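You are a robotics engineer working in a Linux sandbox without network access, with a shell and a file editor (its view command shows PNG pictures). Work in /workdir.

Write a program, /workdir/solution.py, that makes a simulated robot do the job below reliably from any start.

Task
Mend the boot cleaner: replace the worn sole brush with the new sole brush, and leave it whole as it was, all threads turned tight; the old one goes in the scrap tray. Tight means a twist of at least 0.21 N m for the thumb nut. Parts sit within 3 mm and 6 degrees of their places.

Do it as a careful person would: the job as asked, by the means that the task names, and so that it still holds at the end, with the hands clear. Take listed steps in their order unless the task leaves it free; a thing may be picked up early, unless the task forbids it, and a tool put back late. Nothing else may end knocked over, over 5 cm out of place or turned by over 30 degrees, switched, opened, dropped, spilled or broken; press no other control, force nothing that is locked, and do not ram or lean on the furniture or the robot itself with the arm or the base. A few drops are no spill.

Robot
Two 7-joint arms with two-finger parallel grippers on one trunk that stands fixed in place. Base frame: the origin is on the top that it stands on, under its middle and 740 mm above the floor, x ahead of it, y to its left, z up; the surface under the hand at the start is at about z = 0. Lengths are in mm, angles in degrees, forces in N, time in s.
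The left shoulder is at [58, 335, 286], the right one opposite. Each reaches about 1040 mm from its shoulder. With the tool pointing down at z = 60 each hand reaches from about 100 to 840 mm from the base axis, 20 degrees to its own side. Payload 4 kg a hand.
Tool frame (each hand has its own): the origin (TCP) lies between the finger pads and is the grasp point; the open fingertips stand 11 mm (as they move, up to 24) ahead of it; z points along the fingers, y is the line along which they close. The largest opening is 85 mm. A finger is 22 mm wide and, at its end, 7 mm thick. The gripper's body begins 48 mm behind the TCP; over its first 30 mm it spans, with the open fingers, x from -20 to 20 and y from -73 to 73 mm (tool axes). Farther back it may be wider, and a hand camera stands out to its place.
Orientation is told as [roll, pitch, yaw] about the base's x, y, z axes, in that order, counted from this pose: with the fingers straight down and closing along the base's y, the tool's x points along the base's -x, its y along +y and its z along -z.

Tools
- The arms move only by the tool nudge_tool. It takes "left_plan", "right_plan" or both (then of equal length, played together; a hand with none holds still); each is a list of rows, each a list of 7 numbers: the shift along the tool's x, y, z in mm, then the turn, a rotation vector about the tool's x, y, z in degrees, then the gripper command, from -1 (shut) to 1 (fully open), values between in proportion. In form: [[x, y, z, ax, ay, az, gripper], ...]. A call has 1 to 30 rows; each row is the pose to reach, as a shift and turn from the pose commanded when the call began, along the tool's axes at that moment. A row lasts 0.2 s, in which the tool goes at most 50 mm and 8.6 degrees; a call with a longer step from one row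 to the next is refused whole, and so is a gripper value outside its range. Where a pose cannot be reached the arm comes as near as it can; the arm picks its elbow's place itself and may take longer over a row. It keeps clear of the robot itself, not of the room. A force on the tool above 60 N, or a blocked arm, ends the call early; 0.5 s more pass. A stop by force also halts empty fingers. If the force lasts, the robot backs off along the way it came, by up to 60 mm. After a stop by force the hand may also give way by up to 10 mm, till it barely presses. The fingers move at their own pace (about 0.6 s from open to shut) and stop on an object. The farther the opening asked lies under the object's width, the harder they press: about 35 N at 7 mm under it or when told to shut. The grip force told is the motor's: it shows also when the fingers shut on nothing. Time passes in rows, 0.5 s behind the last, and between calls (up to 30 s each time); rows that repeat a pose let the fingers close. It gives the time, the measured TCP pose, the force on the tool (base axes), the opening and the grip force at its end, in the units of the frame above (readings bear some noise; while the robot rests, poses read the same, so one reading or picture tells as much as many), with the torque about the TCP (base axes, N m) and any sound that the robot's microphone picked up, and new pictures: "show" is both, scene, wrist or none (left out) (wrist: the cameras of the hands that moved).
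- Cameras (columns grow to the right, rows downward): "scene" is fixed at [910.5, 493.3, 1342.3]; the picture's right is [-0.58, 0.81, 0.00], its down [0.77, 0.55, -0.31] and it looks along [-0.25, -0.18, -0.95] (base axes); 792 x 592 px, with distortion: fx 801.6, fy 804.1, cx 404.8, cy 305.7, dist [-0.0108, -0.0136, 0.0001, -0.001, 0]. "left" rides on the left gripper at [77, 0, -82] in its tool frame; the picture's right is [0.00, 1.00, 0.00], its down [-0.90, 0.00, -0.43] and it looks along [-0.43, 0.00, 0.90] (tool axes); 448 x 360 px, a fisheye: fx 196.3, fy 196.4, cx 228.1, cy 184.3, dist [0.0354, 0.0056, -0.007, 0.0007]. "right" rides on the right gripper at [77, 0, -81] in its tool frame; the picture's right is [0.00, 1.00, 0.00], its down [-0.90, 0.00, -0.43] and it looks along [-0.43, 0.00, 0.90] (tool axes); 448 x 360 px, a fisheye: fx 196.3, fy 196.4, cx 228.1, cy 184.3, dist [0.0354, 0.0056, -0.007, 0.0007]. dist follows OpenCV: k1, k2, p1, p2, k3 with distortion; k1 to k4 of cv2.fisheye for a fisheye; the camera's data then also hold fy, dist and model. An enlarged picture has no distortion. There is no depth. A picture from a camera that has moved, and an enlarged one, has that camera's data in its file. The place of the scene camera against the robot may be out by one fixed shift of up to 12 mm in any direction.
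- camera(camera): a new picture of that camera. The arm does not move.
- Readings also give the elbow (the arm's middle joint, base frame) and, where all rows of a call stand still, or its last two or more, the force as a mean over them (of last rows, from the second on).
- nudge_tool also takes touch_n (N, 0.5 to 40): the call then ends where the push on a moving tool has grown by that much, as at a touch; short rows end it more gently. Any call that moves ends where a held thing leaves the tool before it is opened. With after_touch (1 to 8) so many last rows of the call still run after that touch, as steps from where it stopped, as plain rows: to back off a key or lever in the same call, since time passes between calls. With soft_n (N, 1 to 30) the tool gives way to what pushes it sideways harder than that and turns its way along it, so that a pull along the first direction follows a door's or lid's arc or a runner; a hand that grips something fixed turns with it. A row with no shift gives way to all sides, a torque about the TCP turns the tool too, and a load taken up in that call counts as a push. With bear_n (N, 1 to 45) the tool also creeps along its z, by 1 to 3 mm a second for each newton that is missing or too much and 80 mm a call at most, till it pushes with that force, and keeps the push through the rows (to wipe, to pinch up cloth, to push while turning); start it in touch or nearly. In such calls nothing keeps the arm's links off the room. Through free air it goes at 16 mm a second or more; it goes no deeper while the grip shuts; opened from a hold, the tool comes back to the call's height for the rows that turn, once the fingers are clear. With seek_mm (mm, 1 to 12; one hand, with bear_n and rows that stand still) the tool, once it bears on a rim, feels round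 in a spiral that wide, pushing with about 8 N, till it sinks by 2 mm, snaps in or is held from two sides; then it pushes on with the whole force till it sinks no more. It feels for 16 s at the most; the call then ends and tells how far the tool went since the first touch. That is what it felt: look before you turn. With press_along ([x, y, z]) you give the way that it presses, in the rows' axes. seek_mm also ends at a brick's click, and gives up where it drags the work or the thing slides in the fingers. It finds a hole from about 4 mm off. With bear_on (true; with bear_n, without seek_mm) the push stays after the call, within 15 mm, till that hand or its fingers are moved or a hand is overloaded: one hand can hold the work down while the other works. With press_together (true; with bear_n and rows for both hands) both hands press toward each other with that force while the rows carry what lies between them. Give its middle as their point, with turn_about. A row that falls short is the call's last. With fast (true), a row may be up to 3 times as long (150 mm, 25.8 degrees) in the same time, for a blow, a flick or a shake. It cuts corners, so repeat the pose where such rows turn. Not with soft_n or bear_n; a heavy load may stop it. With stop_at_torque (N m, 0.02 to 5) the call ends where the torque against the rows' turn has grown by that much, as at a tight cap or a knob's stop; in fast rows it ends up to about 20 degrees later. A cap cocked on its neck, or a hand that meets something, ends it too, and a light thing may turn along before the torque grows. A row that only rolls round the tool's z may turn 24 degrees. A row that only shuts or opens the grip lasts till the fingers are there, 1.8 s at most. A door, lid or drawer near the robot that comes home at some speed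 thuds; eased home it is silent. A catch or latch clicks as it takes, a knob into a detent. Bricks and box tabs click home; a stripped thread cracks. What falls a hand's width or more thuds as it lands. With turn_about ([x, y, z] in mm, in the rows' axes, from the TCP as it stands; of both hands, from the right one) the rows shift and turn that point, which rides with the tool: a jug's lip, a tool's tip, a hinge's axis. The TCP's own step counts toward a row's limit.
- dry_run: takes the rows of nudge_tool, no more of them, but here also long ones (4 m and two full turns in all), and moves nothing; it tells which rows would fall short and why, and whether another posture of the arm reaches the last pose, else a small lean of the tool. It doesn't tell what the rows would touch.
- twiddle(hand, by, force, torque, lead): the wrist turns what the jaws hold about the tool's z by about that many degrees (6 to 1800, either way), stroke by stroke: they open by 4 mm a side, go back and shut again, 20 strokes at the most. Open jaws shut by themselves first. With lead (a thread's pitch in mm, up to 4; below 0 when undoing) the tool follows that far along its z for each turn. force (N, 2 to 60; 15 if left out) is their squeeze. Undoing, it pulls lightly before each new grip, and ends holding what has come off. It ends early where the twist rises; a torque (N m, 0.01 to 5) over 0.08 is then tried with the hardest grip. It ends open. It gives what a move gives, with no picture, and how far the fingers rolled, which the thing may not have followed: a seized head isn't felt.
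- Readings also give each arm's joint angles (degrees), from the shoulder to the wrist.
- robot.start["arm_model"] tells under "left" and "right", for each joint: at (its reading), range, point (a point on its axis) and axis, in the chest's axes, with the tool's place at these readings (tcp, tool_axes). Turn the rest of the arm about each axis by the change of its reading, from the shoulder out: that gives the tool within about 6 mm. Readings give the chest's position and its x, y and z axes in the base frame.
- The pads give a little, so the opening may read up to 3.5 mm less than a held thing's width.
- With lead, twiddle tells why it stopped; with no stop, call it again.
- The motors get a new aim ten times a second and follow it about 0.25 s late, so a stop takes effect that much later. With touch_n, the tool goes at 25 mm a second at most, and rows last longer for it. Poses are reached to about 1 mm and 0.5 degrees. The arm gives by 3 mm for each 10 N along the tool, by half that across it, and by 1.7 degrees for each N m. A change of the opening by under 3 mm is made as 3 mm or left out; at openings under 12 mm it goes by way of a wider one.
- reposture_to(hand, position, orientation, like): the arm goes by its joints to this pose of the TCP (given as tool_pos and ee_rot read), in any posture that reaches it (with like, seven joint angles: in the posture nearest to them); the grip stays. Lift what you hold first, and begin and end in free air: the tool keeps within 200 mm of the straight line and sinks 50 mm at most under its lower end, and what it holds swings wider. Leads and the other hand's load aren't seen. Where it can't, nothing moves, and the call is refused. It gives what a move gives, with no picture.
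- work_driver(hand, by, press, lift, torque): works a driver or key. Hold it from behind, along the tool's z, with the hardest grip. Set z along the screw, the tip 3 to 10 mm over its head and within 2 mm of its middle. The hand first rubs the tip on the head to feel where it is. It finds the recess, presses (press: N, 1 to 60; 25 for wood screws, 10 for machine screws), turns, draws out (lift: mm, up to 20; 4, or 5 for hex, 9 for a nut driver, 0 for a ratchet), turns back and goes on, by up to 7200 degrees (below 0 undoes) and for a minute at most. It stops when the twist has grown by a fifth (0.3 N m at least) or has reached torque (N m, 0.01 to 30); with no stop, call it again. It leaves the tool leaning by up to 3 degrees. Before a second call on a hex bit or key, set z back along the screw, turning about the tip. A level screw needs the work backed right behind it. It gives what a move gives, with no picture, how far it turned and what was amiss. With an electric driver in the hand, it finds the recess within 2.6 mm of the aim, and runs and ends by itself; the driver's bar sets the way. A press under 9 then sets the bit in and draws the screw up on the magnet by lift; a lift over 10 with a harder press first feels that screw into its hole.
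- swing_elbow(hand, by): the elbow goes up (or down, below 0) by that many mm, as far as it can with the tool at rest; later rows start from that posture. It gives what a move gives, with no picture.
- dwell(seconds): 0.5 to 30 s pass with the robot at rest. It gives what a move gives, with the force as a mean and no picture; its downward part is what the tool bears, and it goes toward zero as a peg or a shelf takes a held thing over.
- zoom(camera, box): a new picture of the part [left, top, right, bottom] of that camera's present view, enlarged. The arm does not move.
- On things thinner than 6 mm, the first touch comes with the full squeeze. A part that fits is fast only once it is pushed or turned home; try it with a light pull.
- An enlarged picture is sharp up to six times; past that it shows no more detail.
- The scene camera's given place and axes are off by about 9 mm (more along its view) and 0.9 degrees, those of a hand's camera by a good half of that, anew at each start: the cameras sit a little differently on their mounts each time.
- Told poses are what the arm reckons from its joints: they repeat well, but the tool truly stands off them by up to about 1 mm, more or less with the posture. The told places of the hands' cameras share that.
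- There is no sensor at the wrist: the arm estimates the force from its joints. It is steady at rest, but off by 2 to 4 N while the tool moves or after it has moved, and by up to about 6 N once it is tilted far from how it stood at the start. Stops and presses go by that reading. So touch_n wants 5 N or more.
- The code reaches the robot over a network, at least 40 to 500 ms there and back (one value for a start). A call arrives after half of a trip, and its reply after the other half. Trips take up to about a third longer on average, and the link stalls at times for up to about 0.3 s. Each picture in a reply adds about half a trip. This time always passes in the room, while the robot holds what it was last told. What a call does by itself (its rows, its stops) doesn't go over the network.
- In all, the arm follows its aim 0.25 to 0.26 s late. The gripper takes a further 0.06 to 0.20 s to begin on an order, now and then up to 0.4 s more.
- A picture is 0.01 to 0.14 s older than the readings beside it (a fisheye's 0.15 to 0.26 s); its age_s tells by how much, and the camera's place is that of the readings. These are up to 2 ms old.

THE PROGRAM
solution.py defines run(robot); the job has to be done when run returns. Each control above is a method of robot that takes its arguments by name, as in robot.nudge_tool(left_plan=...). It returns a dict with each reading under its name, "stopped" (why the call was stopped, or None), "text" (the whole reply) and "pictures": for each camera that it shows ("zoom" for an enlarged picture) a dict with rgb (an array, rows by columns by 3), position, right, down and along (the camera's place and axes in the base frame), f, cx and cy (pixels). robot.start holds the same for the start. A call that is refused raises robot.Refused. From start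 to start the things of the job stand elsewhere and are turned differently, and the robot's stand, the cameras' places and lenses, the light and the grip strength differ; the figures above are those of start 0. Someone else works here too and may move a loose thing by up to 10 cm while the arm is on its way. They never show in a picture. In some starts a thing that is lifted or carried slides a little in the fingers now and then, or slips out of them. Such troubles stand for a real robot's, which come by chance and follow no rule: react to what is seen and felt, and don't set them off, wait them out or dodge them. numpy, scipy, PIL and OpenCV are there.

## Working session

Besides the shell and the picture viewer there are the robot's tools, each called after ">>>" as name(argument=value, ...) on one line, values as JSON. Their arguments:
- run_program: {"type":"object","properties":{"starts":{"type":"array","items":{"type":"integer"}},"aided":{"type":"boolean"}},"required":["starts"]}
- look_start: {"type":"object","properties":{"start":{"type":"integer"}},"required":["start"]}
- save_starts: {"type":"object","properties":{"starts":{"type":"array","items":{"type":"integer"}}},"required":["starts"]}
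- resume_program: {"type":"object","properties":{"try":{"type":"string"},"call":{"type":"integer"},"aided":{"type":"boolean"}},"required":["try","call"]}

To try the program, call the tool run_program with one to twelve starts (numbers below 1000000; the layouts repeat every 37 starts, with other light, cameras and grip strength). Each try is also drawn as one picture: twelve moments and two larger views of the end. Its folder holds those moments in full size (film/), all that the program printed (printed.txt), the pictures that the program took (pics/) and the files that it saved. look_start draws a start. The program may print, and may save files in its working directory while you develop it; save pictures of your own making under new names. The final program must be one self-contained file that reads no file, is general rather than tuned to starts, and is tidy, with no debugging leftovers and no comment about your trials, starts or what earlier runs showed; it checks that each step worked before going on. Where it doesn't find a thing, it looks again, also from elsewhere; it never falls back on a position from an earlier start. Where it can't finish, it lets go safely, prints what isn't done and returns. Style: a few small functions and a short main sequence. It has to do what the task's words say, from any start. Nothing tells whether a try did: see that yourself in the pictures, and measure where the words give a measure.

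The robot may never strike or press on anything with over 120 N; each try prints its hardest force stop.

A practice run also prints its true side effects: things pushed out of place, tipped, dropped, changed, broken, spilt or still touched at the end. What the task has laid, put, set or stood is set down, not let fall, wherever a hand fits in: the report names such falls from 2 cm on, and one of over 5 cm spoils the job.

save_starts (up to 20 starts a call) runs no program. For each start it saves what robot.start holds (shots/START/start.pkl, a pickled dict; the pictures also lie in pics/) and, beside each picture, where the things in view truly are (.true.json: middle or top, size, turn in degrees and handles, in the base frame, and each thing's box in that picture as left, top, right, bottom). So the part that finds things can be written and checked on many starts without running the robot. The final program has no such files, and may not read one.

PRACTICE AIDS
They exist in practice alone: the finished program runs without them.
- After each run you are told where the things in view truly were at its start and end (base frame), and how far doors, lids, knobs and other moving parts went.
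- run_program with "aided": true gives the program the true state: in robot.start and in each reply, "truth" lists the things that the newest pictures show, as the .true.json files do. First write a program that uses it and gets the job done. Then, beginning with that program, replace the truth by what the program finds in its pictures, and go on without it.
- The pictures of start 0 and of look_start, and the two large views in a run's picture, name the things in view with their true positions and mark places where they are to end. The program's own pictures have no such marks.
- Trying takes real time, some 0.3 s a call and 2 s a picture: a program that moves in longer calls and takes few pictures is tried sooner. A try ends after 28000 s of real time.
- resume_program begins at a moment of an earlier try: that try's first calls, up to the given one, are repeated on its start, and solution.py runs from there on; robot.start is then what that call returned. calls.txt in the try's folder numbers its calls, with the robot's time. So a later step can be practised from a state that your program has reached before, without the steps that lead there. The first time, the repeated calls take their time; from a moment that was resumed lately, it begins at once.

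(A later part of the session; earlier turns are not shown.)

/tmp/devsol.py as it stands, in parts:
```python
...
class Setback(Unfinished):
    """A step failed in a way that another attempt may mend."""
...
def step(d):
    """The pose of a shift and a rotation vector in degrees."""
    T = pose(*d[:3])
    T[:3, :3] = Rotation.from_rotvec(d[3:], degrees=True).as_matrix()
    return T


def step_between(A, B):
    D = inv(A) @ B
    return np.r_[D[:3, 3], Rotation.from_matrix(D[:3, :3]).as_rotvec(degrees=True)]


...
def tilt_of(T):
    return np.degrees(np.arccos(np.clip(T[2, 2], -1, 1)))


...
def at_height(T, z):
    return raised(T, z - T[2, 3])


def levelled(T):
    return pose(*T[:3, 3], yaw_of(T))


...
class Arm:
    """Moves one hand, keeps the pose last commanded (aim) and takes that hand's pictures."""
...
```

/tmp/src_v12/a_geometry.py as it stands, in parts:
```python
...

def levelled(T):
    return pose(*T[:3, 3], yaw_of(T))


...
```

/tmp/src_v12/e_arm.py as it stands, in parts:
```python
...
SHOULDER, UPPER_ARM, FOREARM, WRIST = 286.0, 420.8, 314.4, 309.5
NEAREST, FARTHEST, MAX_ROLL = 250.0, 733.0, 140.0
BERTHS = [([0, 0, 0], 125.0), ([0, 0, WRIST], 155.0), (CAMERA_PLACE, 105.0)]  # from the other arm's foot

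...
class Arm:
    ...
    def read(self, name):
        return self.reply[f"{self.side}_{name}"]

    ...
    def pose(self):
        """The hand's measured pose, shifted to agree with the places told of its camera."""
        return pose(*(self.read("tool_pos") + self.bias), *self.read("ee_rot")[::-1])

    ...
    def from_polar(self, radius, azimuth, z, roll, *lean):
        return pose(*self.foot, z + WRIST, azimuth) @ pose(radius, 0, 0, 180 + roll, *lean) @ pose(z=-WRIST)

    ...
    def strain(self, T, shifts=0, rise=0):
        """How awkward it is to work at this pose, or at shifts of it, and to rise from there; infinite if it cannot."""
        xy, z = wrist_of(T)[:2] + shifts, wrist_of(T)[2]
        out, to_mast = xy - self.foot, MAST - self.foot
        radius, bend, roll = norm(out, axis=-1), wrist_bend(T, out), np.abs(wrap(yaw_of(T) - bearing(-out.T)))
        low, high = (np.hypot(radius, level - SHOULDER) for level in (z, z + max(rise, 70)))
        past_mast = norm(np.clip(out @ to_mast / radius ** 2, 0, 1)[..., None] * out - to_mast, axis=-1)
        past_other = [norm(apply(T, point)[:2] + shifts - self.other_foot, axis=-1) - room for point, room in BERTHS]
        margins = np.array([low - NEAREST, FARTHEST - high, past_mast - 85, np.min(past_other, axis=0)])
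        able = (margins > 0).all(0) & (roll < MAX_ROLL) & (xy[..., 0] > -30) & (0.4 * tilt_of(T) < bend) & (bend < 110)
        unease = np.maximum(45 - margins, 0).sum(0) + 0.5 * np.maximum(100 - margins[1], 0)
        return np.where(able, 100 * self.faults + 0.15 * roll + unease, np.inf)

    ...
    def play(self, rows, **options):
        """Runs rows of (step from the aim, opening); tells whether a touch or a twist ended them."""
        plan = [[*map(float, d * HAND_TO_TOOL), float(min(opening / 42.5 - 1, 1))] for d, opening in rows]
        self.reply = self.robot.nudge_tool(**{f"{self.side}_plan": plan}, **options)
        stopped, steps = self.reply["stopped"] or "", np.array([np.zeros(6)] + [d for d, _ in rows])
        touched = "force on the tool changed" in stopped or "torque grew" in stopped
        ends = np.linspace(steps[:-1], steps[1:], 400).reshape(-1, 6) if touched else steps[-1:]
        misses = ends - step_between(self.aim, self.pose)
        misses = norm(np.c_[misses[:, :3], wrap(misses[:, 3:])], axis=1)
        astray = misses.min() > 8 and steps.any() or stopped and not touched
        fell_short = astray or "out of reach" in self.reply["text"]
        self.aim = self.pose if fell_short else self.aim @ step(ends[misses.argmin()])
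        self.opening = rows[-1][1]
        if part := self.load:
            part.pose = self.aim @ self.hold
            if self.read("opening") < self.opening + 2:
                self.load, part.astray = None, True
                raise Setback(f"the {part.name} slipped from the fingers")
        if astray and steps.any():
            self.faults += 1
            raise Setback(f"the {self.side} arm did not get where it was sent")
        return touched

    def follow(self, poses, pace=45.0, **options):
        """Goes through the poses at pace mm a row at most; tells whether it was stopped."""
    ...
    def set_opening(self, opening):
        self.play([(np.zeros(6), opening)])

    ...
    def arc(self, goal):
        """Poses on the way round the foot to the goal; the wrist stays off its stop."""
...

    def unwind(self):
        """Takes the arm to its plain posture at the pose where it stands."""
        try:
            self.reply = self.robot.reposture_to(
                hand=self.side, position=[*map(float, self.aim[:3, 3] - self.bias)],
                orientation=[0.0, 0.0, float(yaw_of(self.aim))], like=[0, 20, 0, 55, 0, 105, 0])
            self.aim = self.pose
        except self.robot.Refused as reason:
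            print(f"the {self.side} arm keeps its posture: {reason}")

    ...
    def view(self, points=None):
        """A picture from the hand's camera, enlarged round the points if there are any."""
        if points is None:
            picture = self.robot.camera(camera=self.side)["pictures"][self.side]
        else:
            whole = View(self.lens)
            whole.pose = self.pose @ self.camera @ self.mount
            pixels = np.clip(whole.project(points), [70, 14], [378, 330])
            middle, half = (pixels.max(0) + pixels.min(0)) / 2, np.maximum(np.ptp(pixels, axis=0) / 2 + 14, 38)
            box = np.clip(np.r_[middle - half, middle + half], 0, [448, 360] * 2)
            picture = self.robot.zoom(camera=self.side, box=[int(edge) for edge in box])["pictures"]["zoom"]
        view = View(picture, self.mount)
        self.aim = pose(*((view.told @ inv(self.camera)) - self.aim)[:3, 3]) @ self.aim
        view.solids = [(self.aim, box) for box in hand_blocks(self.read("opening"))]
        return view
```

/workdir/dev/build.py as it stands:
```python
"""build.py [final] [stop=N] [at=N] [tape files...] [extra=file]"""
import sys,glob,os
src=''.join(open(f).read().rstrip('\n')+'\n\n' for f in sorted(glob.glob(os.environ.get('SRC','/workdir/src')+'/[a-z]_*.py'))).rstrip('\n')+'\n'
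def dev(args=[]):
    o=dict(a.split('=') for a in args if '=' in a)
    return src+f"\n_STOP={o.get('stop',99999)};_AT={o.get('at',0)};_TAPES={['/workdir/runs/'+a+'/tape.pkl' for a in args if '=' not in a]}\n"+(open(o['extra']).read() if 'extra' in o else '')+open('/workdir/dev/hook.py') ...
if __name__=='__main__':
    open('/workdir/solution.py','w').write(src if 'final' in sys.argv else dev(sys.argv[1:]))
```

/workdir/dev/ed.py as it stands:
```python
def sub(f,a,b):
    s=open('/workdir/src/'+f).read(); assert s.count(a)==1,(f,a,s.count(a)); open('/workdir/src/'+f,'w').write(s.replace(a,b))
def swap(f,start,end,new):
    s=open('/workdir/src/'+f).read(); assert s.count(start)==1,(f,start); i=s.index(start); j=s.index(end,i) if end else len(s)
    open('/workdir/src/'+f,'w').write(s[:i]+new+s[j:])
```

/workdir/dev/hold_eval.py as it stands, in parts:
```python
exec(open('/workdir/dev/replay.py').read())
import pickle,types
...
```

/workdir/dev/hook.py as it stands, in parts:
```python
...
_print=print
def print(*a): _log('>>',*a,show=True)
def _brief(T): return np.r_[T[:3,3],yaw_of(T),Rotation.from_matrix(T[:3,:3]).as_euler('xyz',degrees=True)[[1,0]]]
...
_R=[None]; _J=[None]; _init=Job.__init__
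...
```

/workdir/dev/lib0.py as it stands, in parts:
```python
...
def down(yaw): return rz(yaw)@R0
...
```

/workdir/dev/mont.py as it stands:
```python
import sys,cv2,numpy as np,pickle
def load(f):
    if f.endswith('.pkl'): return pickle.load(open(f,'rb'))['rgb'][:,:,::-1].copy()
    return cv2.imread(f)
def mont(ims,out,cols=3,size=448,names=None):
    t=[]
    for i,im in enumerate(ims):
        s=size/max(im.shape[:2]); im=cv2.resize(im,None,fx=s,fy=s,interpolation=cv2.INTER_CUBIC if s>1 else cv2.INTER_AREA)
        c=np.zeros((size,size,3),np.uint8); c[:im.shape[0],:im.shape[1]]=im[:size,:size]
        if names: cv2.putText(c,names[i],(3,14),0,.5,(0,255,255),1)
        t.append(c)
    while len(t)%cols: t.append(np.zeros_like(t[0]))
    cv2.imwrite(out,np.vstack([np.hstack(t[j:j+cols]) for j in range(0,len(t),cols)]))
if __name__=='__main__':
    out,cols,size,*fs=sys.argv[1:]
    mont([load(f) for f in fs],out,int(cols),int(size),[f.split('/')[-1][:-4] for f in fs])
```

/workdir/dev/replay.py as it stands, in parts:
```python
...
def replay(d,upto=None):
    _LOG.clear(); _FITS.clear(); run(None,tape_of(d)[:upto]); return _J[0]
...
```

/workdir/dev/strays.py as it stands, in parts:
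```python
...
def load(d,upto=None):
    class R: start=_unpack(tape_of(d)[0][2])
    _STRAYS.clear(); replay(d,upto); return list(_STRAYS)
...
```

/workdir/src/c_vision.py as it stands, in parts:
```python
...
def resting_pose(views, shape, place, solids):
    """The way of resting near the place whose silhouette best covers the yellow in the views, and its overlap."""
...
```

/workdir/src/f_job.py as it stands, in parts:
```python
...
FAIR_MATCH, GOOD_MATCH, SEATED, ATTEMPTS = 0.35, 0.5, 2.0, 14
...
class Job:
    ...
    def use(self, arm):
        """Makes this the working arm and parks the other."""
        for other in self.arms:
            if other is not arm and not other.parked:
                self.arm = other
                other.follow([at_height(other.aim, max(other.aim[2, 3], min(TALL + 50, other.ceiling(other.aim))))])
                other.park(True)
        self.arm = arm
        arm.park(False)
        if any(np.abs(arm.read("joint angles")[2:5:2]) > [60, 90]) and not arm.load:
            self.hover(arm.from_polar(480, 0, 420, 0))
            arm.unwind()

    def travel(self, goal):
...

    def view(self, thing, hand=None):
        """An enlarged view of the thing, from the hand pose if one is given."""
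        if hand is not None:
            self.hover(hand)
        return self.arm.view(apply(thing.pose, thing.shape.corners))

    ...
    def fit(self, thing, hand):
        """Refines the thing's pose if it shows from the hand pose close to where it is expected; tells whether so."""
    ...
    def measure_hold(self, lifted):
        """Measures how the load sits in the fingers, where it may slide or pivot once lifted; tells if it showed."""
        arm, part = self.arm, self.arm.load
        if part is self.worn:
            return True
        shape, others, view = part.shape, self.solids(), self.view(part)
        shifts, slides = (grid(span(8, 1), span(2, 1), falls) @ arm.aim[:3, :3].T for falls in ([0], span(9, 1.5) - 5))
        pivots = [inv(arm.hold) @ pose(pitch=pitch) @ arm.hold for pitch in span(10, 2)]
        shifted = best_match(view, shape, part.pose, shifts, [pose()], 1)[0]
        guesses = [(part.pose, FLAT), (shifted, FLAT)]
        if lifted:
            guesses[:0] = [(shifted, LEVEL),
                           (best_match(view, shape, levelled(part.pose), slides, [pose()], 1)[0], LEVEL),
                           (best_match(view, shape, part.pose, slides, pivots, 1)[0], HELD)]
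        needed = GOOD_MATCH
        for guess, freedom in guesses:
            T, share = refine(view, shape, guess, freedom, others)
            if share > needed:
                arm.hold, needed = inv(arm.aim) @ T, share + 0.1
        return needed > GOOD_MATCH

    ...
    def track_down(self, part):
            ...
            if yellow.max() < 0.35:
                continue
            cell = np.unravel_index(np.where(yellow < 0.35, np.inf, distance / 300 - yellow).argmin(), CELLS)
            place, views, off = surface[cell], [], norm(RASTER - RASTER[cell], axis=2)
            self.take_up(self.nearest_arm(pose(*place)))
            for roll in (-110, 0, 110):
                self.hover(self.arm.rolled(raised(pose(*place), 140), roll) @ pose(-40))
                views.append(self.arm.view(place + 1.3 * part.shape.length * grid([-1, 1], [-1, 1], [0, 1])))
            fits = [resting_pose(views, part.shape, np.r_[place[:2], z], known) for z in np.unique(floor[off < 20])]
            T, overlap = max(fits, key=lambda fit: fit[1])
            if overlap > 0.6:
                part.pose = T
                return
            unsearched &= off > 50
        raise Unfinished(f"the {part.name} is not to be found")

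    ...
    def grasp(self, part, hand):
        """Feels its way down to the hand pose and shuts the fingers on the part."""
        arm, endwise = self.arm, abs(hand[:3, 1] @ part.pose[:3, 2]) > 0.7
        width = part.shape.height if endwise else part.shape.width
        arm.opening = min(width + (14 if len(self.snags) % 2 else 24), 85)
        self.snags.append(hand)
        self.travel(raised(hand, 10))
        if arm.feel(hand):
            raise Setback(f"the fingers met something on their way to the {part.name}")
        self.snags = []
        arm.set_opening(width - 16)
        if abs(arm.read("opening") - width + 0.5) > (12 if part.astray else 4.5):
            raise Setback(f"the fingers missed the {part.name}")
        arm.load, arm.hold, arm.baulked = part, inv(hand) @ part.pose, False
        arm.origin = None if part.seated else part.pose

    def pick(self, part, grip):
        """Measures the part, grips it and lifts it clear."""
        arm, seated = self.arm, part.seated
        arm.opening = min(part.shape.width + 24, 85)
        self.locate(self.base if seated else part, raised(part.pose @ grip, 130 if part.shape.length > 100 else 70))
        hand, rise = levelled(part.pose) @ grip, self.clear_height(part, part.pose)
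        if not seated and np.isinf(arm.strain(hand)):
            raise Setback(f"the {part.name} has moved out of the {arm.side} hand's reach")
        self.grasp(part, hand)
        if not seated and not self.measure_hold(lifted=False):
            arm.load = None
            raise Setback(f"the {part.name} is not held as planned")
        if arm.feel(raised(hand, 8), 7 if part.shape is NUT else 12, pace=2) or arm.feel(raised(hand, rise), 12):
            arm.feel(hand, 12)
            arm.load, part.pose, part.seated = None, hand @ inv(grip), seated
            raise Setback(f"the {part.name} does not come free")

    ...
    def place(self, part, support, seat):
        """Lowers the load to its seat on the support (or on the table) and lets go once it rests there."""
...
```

```bash
cd /workdir && cat > /tmp/e.py <<'E'
exec(open('/workdir/dev/ed.py').read())
swap('e_arm.py','    def unwind(self):','    def view(self','''    def unwind(self, T):
        """Takes the arm by its joints to its plain posture at the pose T; tells whether there was a way."""
        position, turn = T[:3, 3] - self.bias, Rotation.from_matrix(T[:3, :3]).as_euler("xyz", True)
        with suppress(self.robot.Refused):
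            self.reply = self.robot.reposture_to(
                hand=self.side, position=position.tolist(), orientation=turn.tolist(), like=PLAIN_POSTURE)
            self.aim = self.pose
        return norm(step_between(self.aim, T)) < 20

    def park(self, parked):
        """Raises the hand out of the other arm's way, or brings it back down."""
        ready, aloft = self.from_polar(360, 0, 480, 0), self.from_polar(330, 0, 660, 0) @ pose(pitch=40)
        if parked != self.parked and not self.unwind(aloft if parked else ready):
            self.follow(self.arc(ready) + [aloft] if parked else [ready])
        self.parked = parked

''')
sub('e_arm.py','NEAREST, FARTHEST, MAX_ROLL = 250.0, 733.0, 140.0\n','NEAREST, FARTHEST, MAX_ROLL, PLAIN_POSTURE = 250.0, 733.0, 140.0, [0, 20, 0, 55, 0, 105, 0]\n')
sub('f_job.py','            arm.unwind()\n','            arm.unwind(arm.aim)\n')
sub('f_job.py','''        needed = GOOD_MATCH
        for guess''','''        least = needed = GOOD_MATCH if lifted else FAIR_MATCH
        for guess''')
sub('f_job.py','return needed > GOOD_MATCH','return needed > least')
sub('f_job.py','''            fits = [resting_pose(views, part.shape, np.r_[place[:2], z], known) for z in np.unique(floor[off < 20])]
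            T, overlap = max(fits, key=lambda fit: fit[1])
            if overlap > 0.6:
                part.pose = T
''','''            levels = np.unique(floor[off < 20])
            fits = [resting_pose(views, part.shape, np.r_[place[:2], z], known) for z in levels]
            T, overlap = max(fits, key=lambda fit: fit[1])
            if overlap > 0.6:
                part.pose = T if tilt_of(T) > 5 else at_height(levelled(T), levels[np.abs(levels - T[2, 3]).argmin()])
''')
sub('f_job.py','''        self.snags = []
        arm.set_opening(width - 16)
        if abs(arm.read("opening") - width + 0.5) > (12 if part.astray else 4.5):
            raise Setback(f"the fingers missed the {part.name}")
        arm.load, arm.hold, arm.baulked = part, inv(hand) @ part.pose, False
''','''        arm.set_opening(width - 16)
        if abs(arm.read("opening") - width + 0.5) > (12 if part.astray else 4.5):
            raise Setback(f"the fingers missed the {part.name}")
        arm.load, arm.hold, arm.baulked, self.snags = part, inv(hand) @ part.pose, False, []
''')
sub('f_job.py','''            arm.load = None
            raise Setback(f"the {part.name} is not held as planned")''','''            arm.load, self.snags = None, [hand]
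            raise Setback(f"the {part.name} is not held as planned")''')
E
python3 /tmp/e.py; grep -n "swing_elbow\|reposture" runs/04*/log.txt | cut -c1-230 | head -20; bash dev/lg.sh 041_start82 216 240 260
```

```text
runs/040_start40/log.txt:102:  #76 l swing_elbow {'by': 200} t235.7 p[410.4 100.  162.1] r[ 0.   0.  20.7] F[ 0.1  0.1 -1.9] Tz0.15 o43.9/0.1 q3,7 -12,120 ['left hand out of reach, approached as far as the arm can: row 1']
runs/040_start40/log.txt:187:  #135 l swing_elbow {'by': 200} t422.9 p[410.4  99.9 139.2] r[ 0.1  0.  45.2] F[ 1.6 -2.3 -1. ] Tz0.17 o74.4/0.1 q3,7 -12,95 ['left hand out of reach, approached as far as the arm can: row 1']
runs/040_start47/log.txt:7:  #6 l reposture_to {'position': [538.6004691103501, 330.16878015897214, 420.29999999999995], 'orientation': [0.0, 0.0, -179.99999999999997], 'like': [0, 20, 0, 55, 0, 105, 0]} t21.4 p[538.7 330.  420.2]
runs/040_start47/log.txt:28:  #27 l swing_elbow {'by': 200} t66.9 p[252.9   7.1 199.8] r[0.1 0.1 5.8] F[-0.1  0.1 -0.6] Tz0.04 o85.3/0.1 q3,7 -29,104 ['left hand out of reach, approached as far as the arm can: row 1']
runs/040_start47/log.txt:106:  #80 l swing_elbow {'by': 200} t240.7 p[159.3 -40.9 163. ] r[  0.3   0.  -21.1] F[ 0.1  0.5 -1.1] Tz0.11 o43.5/0.0 q3,7 -24,114 ['left hand out of reach, approached as far as the arm can: row 1']
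runs/040_start47/log.txt:153:  #119 l swing_elbow {'by': 200} t374.2 p[158.  -40.  170.3] r[  0.1   0.  -20.9] F[ 0.5 -1.3 -0.6] Tz0.16 o43.9/0.0 q3,7 -24,114 ['left hand out of reach, approached as far as the arm can: row 1']
runs/040_start47/log.txt:181:  #139 l swing_elbow {'by': 200} t415.9 p[158.9 -40.9 170.3] r[  0.2   0.  -21.2] F[ 0.1  0.  -0.1] Tz-0.03 o43.9/0.1 q3,7 -25,114 ['left hand out of reach, approached as far as the arm can: row 1']
runs/040_start47/log.txt:308:  #221 r swing_elbow {'by': 200} t594.0 p[247.7   6.6 199.8] r[ 0.1  0.2 -4.6] F[ 0.5 -0.3  0.1] Tz-0.19 o85.3/0.0 q3,7 -33,101 ['right hand out of reach, approached as far as the arm can: row 1']
runs/040_start47/log.txt:364:  #254 l swing_elbow {'by': 200} t667.5 p[296.6 413.7 156.3] r[ 0.5 -0.1 83.9] F[-1.2 -0.6 -0.5] Tz0.09 o74.5/0.0 q3,7 -56,97 ['left hand out of reach, approached as far as the arm can: row 1']
runs/040_start47/log.txt:385:  #267 l swing_elbow {'by': 200} t693.8 p[252.4 383.8 270.2] r[  -0.3   -0.1 -164.4] F[ 0.8 -1.1  0.8] Tz-0.06 o74.5/0.1 q3,7 -35,17 ['left hand out of reach, approached as far as the arm can: row 1']
runs/040_start47/log.txt:541:  #359 l swing_elbow {'by': 200} t864.5 p[158.5 -40.6 179.3] r[ 0.3  0.  27.7] F[-0.2 -0.4 -0.1] Tz-0.01 o68.7/0.1 q3,7 -24,67 ['left hand out of reach, approached as far as the arm can: row 1']
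runs/040_start51/log.txt:7:  #6 r reposture_to {'position': [539.2998684054976, -330.19179717386226, 419.79987556381565], 'orientation': [0.0, 0.0, -180.0], 'like': [0, 20, 0, 55, 0, 105, 0]} t20.2 p[ 539.3 -330.   419.4] r[  0.1 
runs/040_start51/log.txt:28:  #27 r swing_elbow {'by': 200} t65.4 p[ 539.9 -108.4  200.6] r[  0.2  -0.1 -40.1] F[ 0.4  1.4 -0.2] Tz-0.17 o85.2/0.1 q3,7 -22,104 ['right hand out of reach, approached as far as the arm can: row 1']
runs/040_start51/log.txt:105:  #79 r swing_elbow {'by': 200} t245.9 p[447.9 -74.8 161.8] r[-0.2 -0.1 87.4] F[ 0.   1.  -0.8] Tz-0.11 o44.1/0.1 q3,7 18,-116 ['right hand out of reach, approached as far as the arm can: row 1']
runs/040_start51/log.txt:559:  #358 l swing_elbow {'by': 200} t862.8 p[449.4 -75.1 169.9] r[   0.2   -0.2 -100.2] F[-1.   1.1  1.5] Tz0.05 o44.1/0.1 q3,7 3,-124 ['left hand out of reach, approached as far as the arm can: row 1']
runs/040_start52/log.txt:271:  #189 r swing_elbow {'by': 200} t508.2 p[463.   98.3 199.4] r[  0.   -0.1 111.6] F[0.3 0.5 0.3] Tz-0.08 o85.1/0.1 q3,7 14,-109 ['right hand out of reach, approached as far as the arm can: row 1']
runs/040_start52/log.txt:332:  #221 r swing_elbow {'by': 200} t564.6 p[228.7 282.2  70.7] r[ 0.   0.  22.9] F[-0.4  0.5  0.2] Tz-0.01 o73.9/0.0 q3,7 -9,124 ['right hand out of reach, approached as far as the arm can: row 1']
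runs/040_start52/log.txt:373:  #245 r swing_elbow {'by': 200} t607.7 p[289.7   5.2 154.6] r[  0.   -0.3 150.1] F[0.5 1.  0.1] Tz-0.2 o85.1/0.1 q3,7 24,-72 ['right hand out of reach, approached as far as the arm can: row 1']
runs/040_start53/log.txt:7:  #6 l reposture_to {'position': [540.4998684054974, 330.7917971738622, 419.89987556381567], 'orientation': [0.0, 0.0, 179.99999999999997], 'like': [0, 20, 0, 55, 0, 105, 0]} t21.4 p[540.3 330.4 419.6] r
runs/040_start53/log.txt:105:  #79 l swing_elbow {'by': 200} t242.1 p[450.6  45.5 162.1] r[-0.1 -0.2 17.7] F[ 0.1 -0.9 -0.3] Tz0.0 o44.0/0.1 q3,7 -22,114 ['left hand out of reach, approached as far as the arm can: row 1']
 #216 r 19 t649.4 p[224.3 -515.7 180. ] r[0. -0.6 89.4] F[0.7 1.5 1.9] Tz0.03 o68.5/0.1 q3,7 26,-39 ['hardest press of base, trunk or arm so far: 71 N', 'stops so far: 1']
 fit#217 TRAY [225. -529.8 0. 90. 0. 0. ] share 0.50
pick worn sole brush
locate worn sole brush
 #218 r 21 t655.3 p[466.5 -110.1 166.3] r[-0.3 -0.1 -152.1] F[-0.8 0.4 -0.3] Tz-0.16 o74.2/0.1 q3,7 -12,-7 ['hardest press of base, trunk or arm so far: 71 N', 'stops so far: 1']
 #219 r 14 t658.9 p[269.5 205.5 160.2] r[0.2 0.3 -89.8] F[-0.6 1. 1.4] Tz-0.1 o74.2/0.1 q3,7 -26,8 ['hardest press of base, trunk or arm so far: 71 N', 'stops so far: 1']
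 fit#220 WORN_BRUSH [274.8 215.8 0. 90.3 0. 0. ] share 0.42
 #221 r 9 t662.0 p[274.3 201.5 71.2] r[0. 0.4 -89.3] F[-1.6 1.7 2.1] Tz0.08 o74.2/0.0 q3,7 -24,7 ['hardest press of base, trunk or arm so far: 71 N', 'stops so far: 1']
 #222 r 2 {6.0} t664.8 p[275. 202.1 24.5] r[0. 0.4 -89.3] F[-0.8 0.5 1.2] Tz-0.12 o74.2/0.1 q3,7 -22,6 ['hardest press of base, trunk or arm so far: 71 N', 'stops so far: 1']
 #223 r 1 t666.1 p[274.9 202.1 25. ] r[0. 0.4 -89.3] F[-1. 0.2 0.9] Tz-0.11 o49.9/32.9 q3,7 -22,6 ['hardest press of base, trunk or arm so far: 71 N', 'stops so far: 1']
 hold change [0. 0. 0. 0. 0. 0.] now [-15. 0. -25. -180. 0. 0.]
 #224 r 4 {12} t667.8 p[274.8 202.2 32.5] r[0. 0.4 -89.3] F[-1. 0.9 -0.6] Tz-0.09 o49.9/32.8 q3,7 -23,6 ['hardest press of base, trunk or arm so far: 71 N', 'stops so far: 1']
 #225 r 1 {12} t668.9 p[274.6 201.8 39.6] r[0. 0.4 -89.3] F[-2.2 1.9 -0.3] Tz0.0 o49.9/32.8 q3,7 -23,7 ['hardest press of base, trunk or arm so far: 71 N', 'stops so far: 1']
place worn sole brush scrap tray
 #226 r 21 t673.9 p[462.4 -78.8 78.4] r[-0.6 0.5 -145.3] F[0.1 1.5 0.5] Tz0.1 o49.9/33.2 q3,7 -12,-5 ['hardest press of base, trunk or arm so far: 71 N', 'stops so far: 1']
 #227 r 21 t678.9 p[351.8 -457.6 75.1] r[-0.4 -0.4 127.4] F[-1.3 2.9 0.4] Tz0.04 o49.9/32.2 q3,7 10,-18 ['hardest press of base, trunk or arm so far: 71 N', 'stops so far: 1']
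 #228 r 10 t681.8 p[229.9 -513.8 63.7] r[-0.1 -0.2 90.5] F[0.4 0.8 0.4] Tz0.04 o49.9/32.6 q3,7 16,-20 ['hardest press of base, trunk or arm so far: 71 N', 'stops so far: 1']
>> the right arm did not get where it was sent; trying again
move worn sole brush scrap tray
place worn sole brush
 #229 r 21 t686.9 p[-31. -573.7 55.3] r[0.3 -0.2 90. ] F[-0.1 2.1 -0.8] Tz0.03 o49.9/32.7 q3,7 20,49 ['hardest press of base, trunk or arm so far: 71 N', 'stops so far: 1']
 #230 r 2 t688.1 p[-30.9 -573.8 55.8] r[0.3 -0.2 90. ] F[-0.4 2. -0.7] Tz0.04 o49.9/32.8 q3,7 20,49 ['hardest press of base, trunk or arm so far: 71 N', 'stops so far: 1']
 hold change [0. 0. 0. 0. 0. 0.] now [-15. 0. -25. -180. 0. 0.]
 #231 r 2 t689.3 p[-30.9 -573.8 55.7] r[0.3 -0.2 90. ] F[-0.3 2.1 -0.7] Tz0.04 o49.9/32.7 q3,7 20,49 ['hardest press of base, trunk or arm so far: 71 N', 'stops so far: 1']
 #232 r 1 {6.0} t691.0 p[-30.2 -574. 32.4] r[0.3 -0.2 90.1] F[-1.5 1.8 0.7] Tz0.0 o49.9/33.1 q3,7 13,52 ['hardest press of base, trunk or arm so far: 71 N', 'stops so far: 1']
 #233 r 12 {6.0} t693.5 p[-30.7 -574.3 25.1] r[0.2 0.1 89.9] F[-1.9 2. 2.4] Tz0.09 o49.9/32.9 q3,7 10,53 ['hardest press of base, trunk or arm so far: 71 N', 'stops so far: 1', 'STOP8 touch']
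 lowered worn sole brush off [0.4 0.1 0.3 0.2 0.1 -0.1]
 #234 r 1 t695.0 p[-30.6 -574.6 25.1] r[0.3 -0.3 90. ] F[-1. 2.1 0.9] Tz0.07 o68.5/0.1 q3,7 11,53 ['hardest press of base, trunk or arm so far: 71 N', 'stops so far: 1']
 #235 r 1 {15} t697.0 p[-30.7 -574.4 55.1] r[0.3 -0.3 89.9] F[0.4 2.5 -0.3] Tz0.1 o68.5/0.0 q3,7 20,49 ['hardest press of base, trunk or arm so far: 71 N', 'stops so far: 1']
locate scrap tray
 #236 r 15 t700.9 p[224.1 -515. 179.5] r[0.3 -0.3 89.9] F[-2.3 0.7 0.1] Tz-0.04 o68.5/0.0 q3,7 24,-39 ['hardest press of base, trunk or arm so far: 71 N', 'stops so far: 1']
 fit#237 TRAY [224.9 -529.8 0. 89.9 0. 0. ] share 0.50
pick worn sole brush
locate worn sole brush
 #238 r 13 t705.0 p[-29.8 -574.1 154.7] r[0.2 -0.3 89.9] F[0.4 1.3 0.5] Tz-0.05 o74.2/0.1 q3,7 47,32 ['hardest press of base, trunk or arm so far: 71 N', 'stops so far: 1']
 fit#239 WORN_BRUSH [-30.9 -588.2 0. -90.5 0. 0. ] share 0.56
>> the worn sole brush has moved out of the right hand's reach; trying again
 #240 r 1 t706.7 p[-29.7 -574.2 154.8] r[0.1 -0.3 89.9] F[0.4 1.4 0.5] Tz-0.05 o68.5/0.1 q3,7 46,32 ['hardest press of base, trunk or arm so far: 71 N', 'stops so far: 1']
```

```bash
cd /workdir && python3 - <<'E'
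import pickle,numpy as np
np.set_printoptions(precision=1,suppress=True,linewidth=200)
t=pickle.load(open('runs/041_start82/tape.pkl','rb'))
print(np.array(t[228][1]['right_plan'])); print(t[228][2]['text']); print(t[227][2]['right_tool_pos'],t[227][2]['right_ee_rot'])
E
grep -c "did not get where" runs/04*/log.txt runs/039*/log.txt | grep -v ":0"
```

```text
[[ -0.4  24.4   0.    0.    0.    6.2  -0.2]
 [ -2.7  47.9   0.   -0.   -0.   12.4  -0.2]
 [ -7.   70.5   0.    0.    0.   18.7  -0.2]
 [-13.   92.    0.    0.    0.   24.9  -0.2]
 [-20.6 112.2   0.    0.    0.   31.1  -0.2]
 [-29.7 131.1   0.    0.    0.   37.3  -0.2]
 [-29.7 131.1   0.   -0.   -0.   37.3  -0.2]
 [-29.7 131.1  11.   -0.   -0.   37.3  -0.2]
 [-29.7 131.1  11.   -0.   -0.   37.3  -0.2]
 [-29.7 131.1  11.   -0.   -0.   37.3  -0.2]]
time: 681.8
left_tool_pos: [388.9, 331.1, 663.2]
left_ee_rot: [0.0, 39.7, 179.6]
left_ft_force: [-1.0, -1.8, -0.8]
left_mean force: [-0.99, -1.74, -0.79]
left_torque: [0.47, -0.28, 0.37]
left_opening: 68.5
left_grip_force: 0.0
left_joint angles: [85.6, -23.8, 27.6, 63.7, 45.4, 105.4, -32.0]
left_elbow: [53.1, 497.1, 672.0]
right_tool_pos: [229.9, -513.8, 63.7]
right_ee_rot: [-0.1, -0.2, 90.5]
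right_ft_force: [0.4, 0.8, 0.4]
right_mean force: [0.58, 0.98, 0.24]
right_torque: [-0.11, 0.2, 0.04]
right_opening: 49.9
right_grip_force: 32.6
right_joint angles: [-35.1, 22.7, 16.2, 141.4, -20.9, 18.0, -19.5]
right_elbow: [191.1, -429.1, 673.0]
right joints allow a turn about the tool's z of: [210.0, -300.0]
chest position: [-0.0, -0.0, 285.8]
chest axes: [[1.0, 0.0, 0.0], [0.0, 1.0, 0.0], [0.0, 0.0, 1.0]]
hardest press of base, trunk or arm so far: 71 N
stops so far: 1
[351.8, -457.6, 75.1] [-0.4, -0.4, 127.4]
runs/040_start51/log.txt:1
runs/041_start82/log.txt:2
runs/039_start87/log.txt:12
runs/039_start88/log.txt:1
```

```bash
cd /workdir && cat > /tmp/r.py <<'E'
import os; os.environ['SRC']='/tmp/src_v12'
exec(open('/workdir/dev/replay.py').read())
_play=Arm.play
def play(s,rows,**o):
    n=len(_R[0].rec); a=s.aim; p=s.pose
    try: return _play(s,rows,**o)
    finally:
        if n>=216: _print(n,_brief(a),_brief(p),'->',_brief(a@step(rows[-1][0])),_brief(s.pose),repr(s.reply['stopped']))
Arm.play=play
replay('041_start82',230)
E
python3 /tmp/r.py
```

```text
216 [ 420. -330.  480.  180.   -0.    0.] [ 418.  -330.   482.1 -179.8    0.    -0.2] -> [ 225.8 -517.   180.    89.     0.     0. ] [ 224.9 -516.   180.2   89.4   -0.6    0. ] None
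218 [ 225.1 -515.8  180.4   89.     0.     0. ] [ 224.9 -516.   180.2   89.4   -0.6    0. ] -> [ 469.5 -112.9  163.8 -152.4    0.     0. ] [ 467.1 -110.4  166.5 -152.1   -0.1   -0.3] None
219 [ 469.5 -112.9  163.8 -152.4    0.     0. ] [ 467.1 -110.4  166.5 -152.1   -0.1   -0.3] -> [275. 205. 155. -90.   0.   0.] [270.1 205.2 160.4 -89.8   0.3   0.2] None
221 [269.7 205.3 160.5 -90.    0.    0. ] [270.1 205.2 160.4 -89.8   0.3   0.2] -> [274.9 200.8  71.2 -89.7   0.    0. ] [274.9 201.2  71.4 -89.3   0.4   0. ] None
222 [274.9 200.8  71.2 -89.7   0.    0. ] [274.9 201.2  71.4 -89.3   0.4   0. ] -> [274.9 200.8  25.  -89.7   0.    0. ] [275.6 201.8  24.7 -89.3   0.4   0. ] None
223 [274.9 200.8  25.  -89.7   0.    0. ] [275.6 201.8  24.7 -89.3   0.4   0. ] -> [274.9 200.8  25.  -89.7   0.    0. ] [275.5 201.8  25.2 -89.3   0.4   0. ] None
224 [274.9 200.8  25.  -89.7   0.    0. ] [275.5 201.8  25.2 -89.3   0.4   0. ] -> [274.9 200.8  33.  -89.7   0.    0. ] [275.4 201.9  32.7 -89.3   0.4   0. ] None
225 [274.9 200.8  33.  -89.7   0.    0. ] [275.4 201.9  32.7 -89.3   0.4   0. ] -> [274.9 200.8  40.  -89.7   0.    0. ] [275.2 201.5  39.8 -89.3   0.4   0. ] None
226 [274.9 200.8  40.  -89.7   0.    0. ] [275.2 201.5  39.8 -89.3   0.4   0. ] -> [ 460.6  -80.7   81.  -145.7    0.     0. ] [ 463.   -79.1   78.6 -145.3    0.5   -0.6] None
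227 [ 460.6  -80.7   81.  -145.7    0.     0. ] [ 463.   -79.1   78.6 -145.3    0.5   -0.6] -> [ 347.3 -459.1   81.   127.3    0.     0. ] [ 352.4 -457.9   75.3  127.4   -0.4   -0.4] None
228 [ 347.3 -459.1   81.   127.3    0.     0. ] [ 352.4 -457.9   75.3  127.4   -0.4   -0.4] -> [ 225.  -514.8   70.    90.     0.     0. ] [ 230.5 -514.1   63.9   90.5   -0.2   -0.1] None
229 [ 230.5 -514.1   63.9   90.5   -0.2   -0.1] [ 230.5 -514.1   63.9   90.5   -0.2   -0.1] -> [ -30. -575.   55.   90.    0.    0.] [ -30.4 -574.    55.5   90.    -0.2    0.3] None
230 [ -30. -575.   55.   90.    0.    0.] [ -30.4 -574.    55.5   90.    -0.2    0.3] -> [ -30. -575.   55.   90.    0.    0.] [ -30.4 -574.    55.5   90.    -0.2    0.3] None
```

```bash
cd /workdir && sed -n 256,283p src/f_job.py
```

```text
    def roomiest(self, part, teams, otherwise=None):
        """The best place near the part where all of one team, each an arm with its grip, can stand it."""
        solids = self.solids(part)
        for other in self.things:
            for T in (other.spot, None if other.seated else other.pose):
                if T is not None and other is not part and other.shape.width:
                    solids += [(T, box) for box in other.shape.blocks + [block(40, other.shape.width + 70, 0, 1)]]
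        room, heights = self.table.room(solids), self.table.heights(solids)
        places = RASTER[self.table.firm & (room > 20)][::2]
        merit = (0.4 if part.shape in RESTS else 0.1) * np.minimum(self.table.inland[cell_of(places)], 150)
        merit += 0.3 * np.minimum(norm(places, axis=1), 240) - 0.06 * norm(places - part.pose[:3, 3], axis=1)
        hand, best, most = hand_blocks(part.shape.width + 24) + [CAMERA], otherwise, -np.inf
        for turn, team in product([pose(yaw=yaw) for yaw in range(0, 360, 15)], teams):
            if any(arm is None for arm, _ in team):
                continue
            margin = room[cell_of(places[:, None] + underside(part.shape.blocks, turn))].min(1)
            score = merit + np.where(margin > 8, np.minimum(margin, 45), -np.inf)
            for arm, grip in team:
                score -= 0.2 * arm.strain(turn @ grip, places[:, :2]) + 15 * (arm is not self.arm)
                good = np.flatnonzero(score > most)
                score[good[headroom(heights, places[good, None] + underside(hand, turn @ grip, 25)) < -1]] = -np.inf
            if score.max(initial=most) > most:
                best, most = pose(*places[score.argmax()]) @ turn, score.max()
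        return best

    def free_spot(self, part, teams, otherwise=None):
        if (spot := self.roomiest(part, teams, otherwise)) is None:
            raise Unfinished(f"there is no room to put the {part.name} down")
```

```bash
cd /workdir && cat > /tmp/e.py <<'E'
exec(open('/workdir/dev/ed.py').read())
sub('e_arm.py','''        margins = np.array([low - NEAREST, FARTHEST - high, past_mast - 85, np.min(past_other, axis=0)])
        able = (margins > 0).all(0) & (roll < MAX_ROLL) & (xy[..., 0] > -30) & (0.4 * tilt_of(T) < bend) & (bend < 110)
''','''        margins = np.array([low - NEAREST, FARTHEST - high, past_mast - 85, np.min(past_other, 0), xy[..., 0] + 30])
        able = (margins > 0).all(0) & (roll < MAX_ROLL) & (0.4 * tilt_of(T) < bend) & (bend < 110)
''')
sub('e_arm.py','''        self.opening = rows[-1][1]
''','''        if norm(steps[-1, :3]) > 150:  # the least tilt of the tool's axes takes long rows off course
            self.aim = moved_to(self.aim, self.pose)
        self.opening = rows[-1][1]
''')
sub('e_arm.py','self.aim = pose(*((view.told @ inv(self.camera)) - self.aim)[:3, 3]) @ self.aim','self.aim = moved_to(self.aim, view.told @ inv(self.camera))')
sub('a_geometry.py','''def levelled(T):''','''def moved_to(T, place):
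    return pose(*(place - T)[:3, 3]) @ T


def levelled(T):''')
E
python3 /tmp/e.py; awk 'length>120{print FILENAME": "FNR}' src/*.py; cp -r src /tmp/src_v13; python3 dev/build.py
```

```text
(no output)
```

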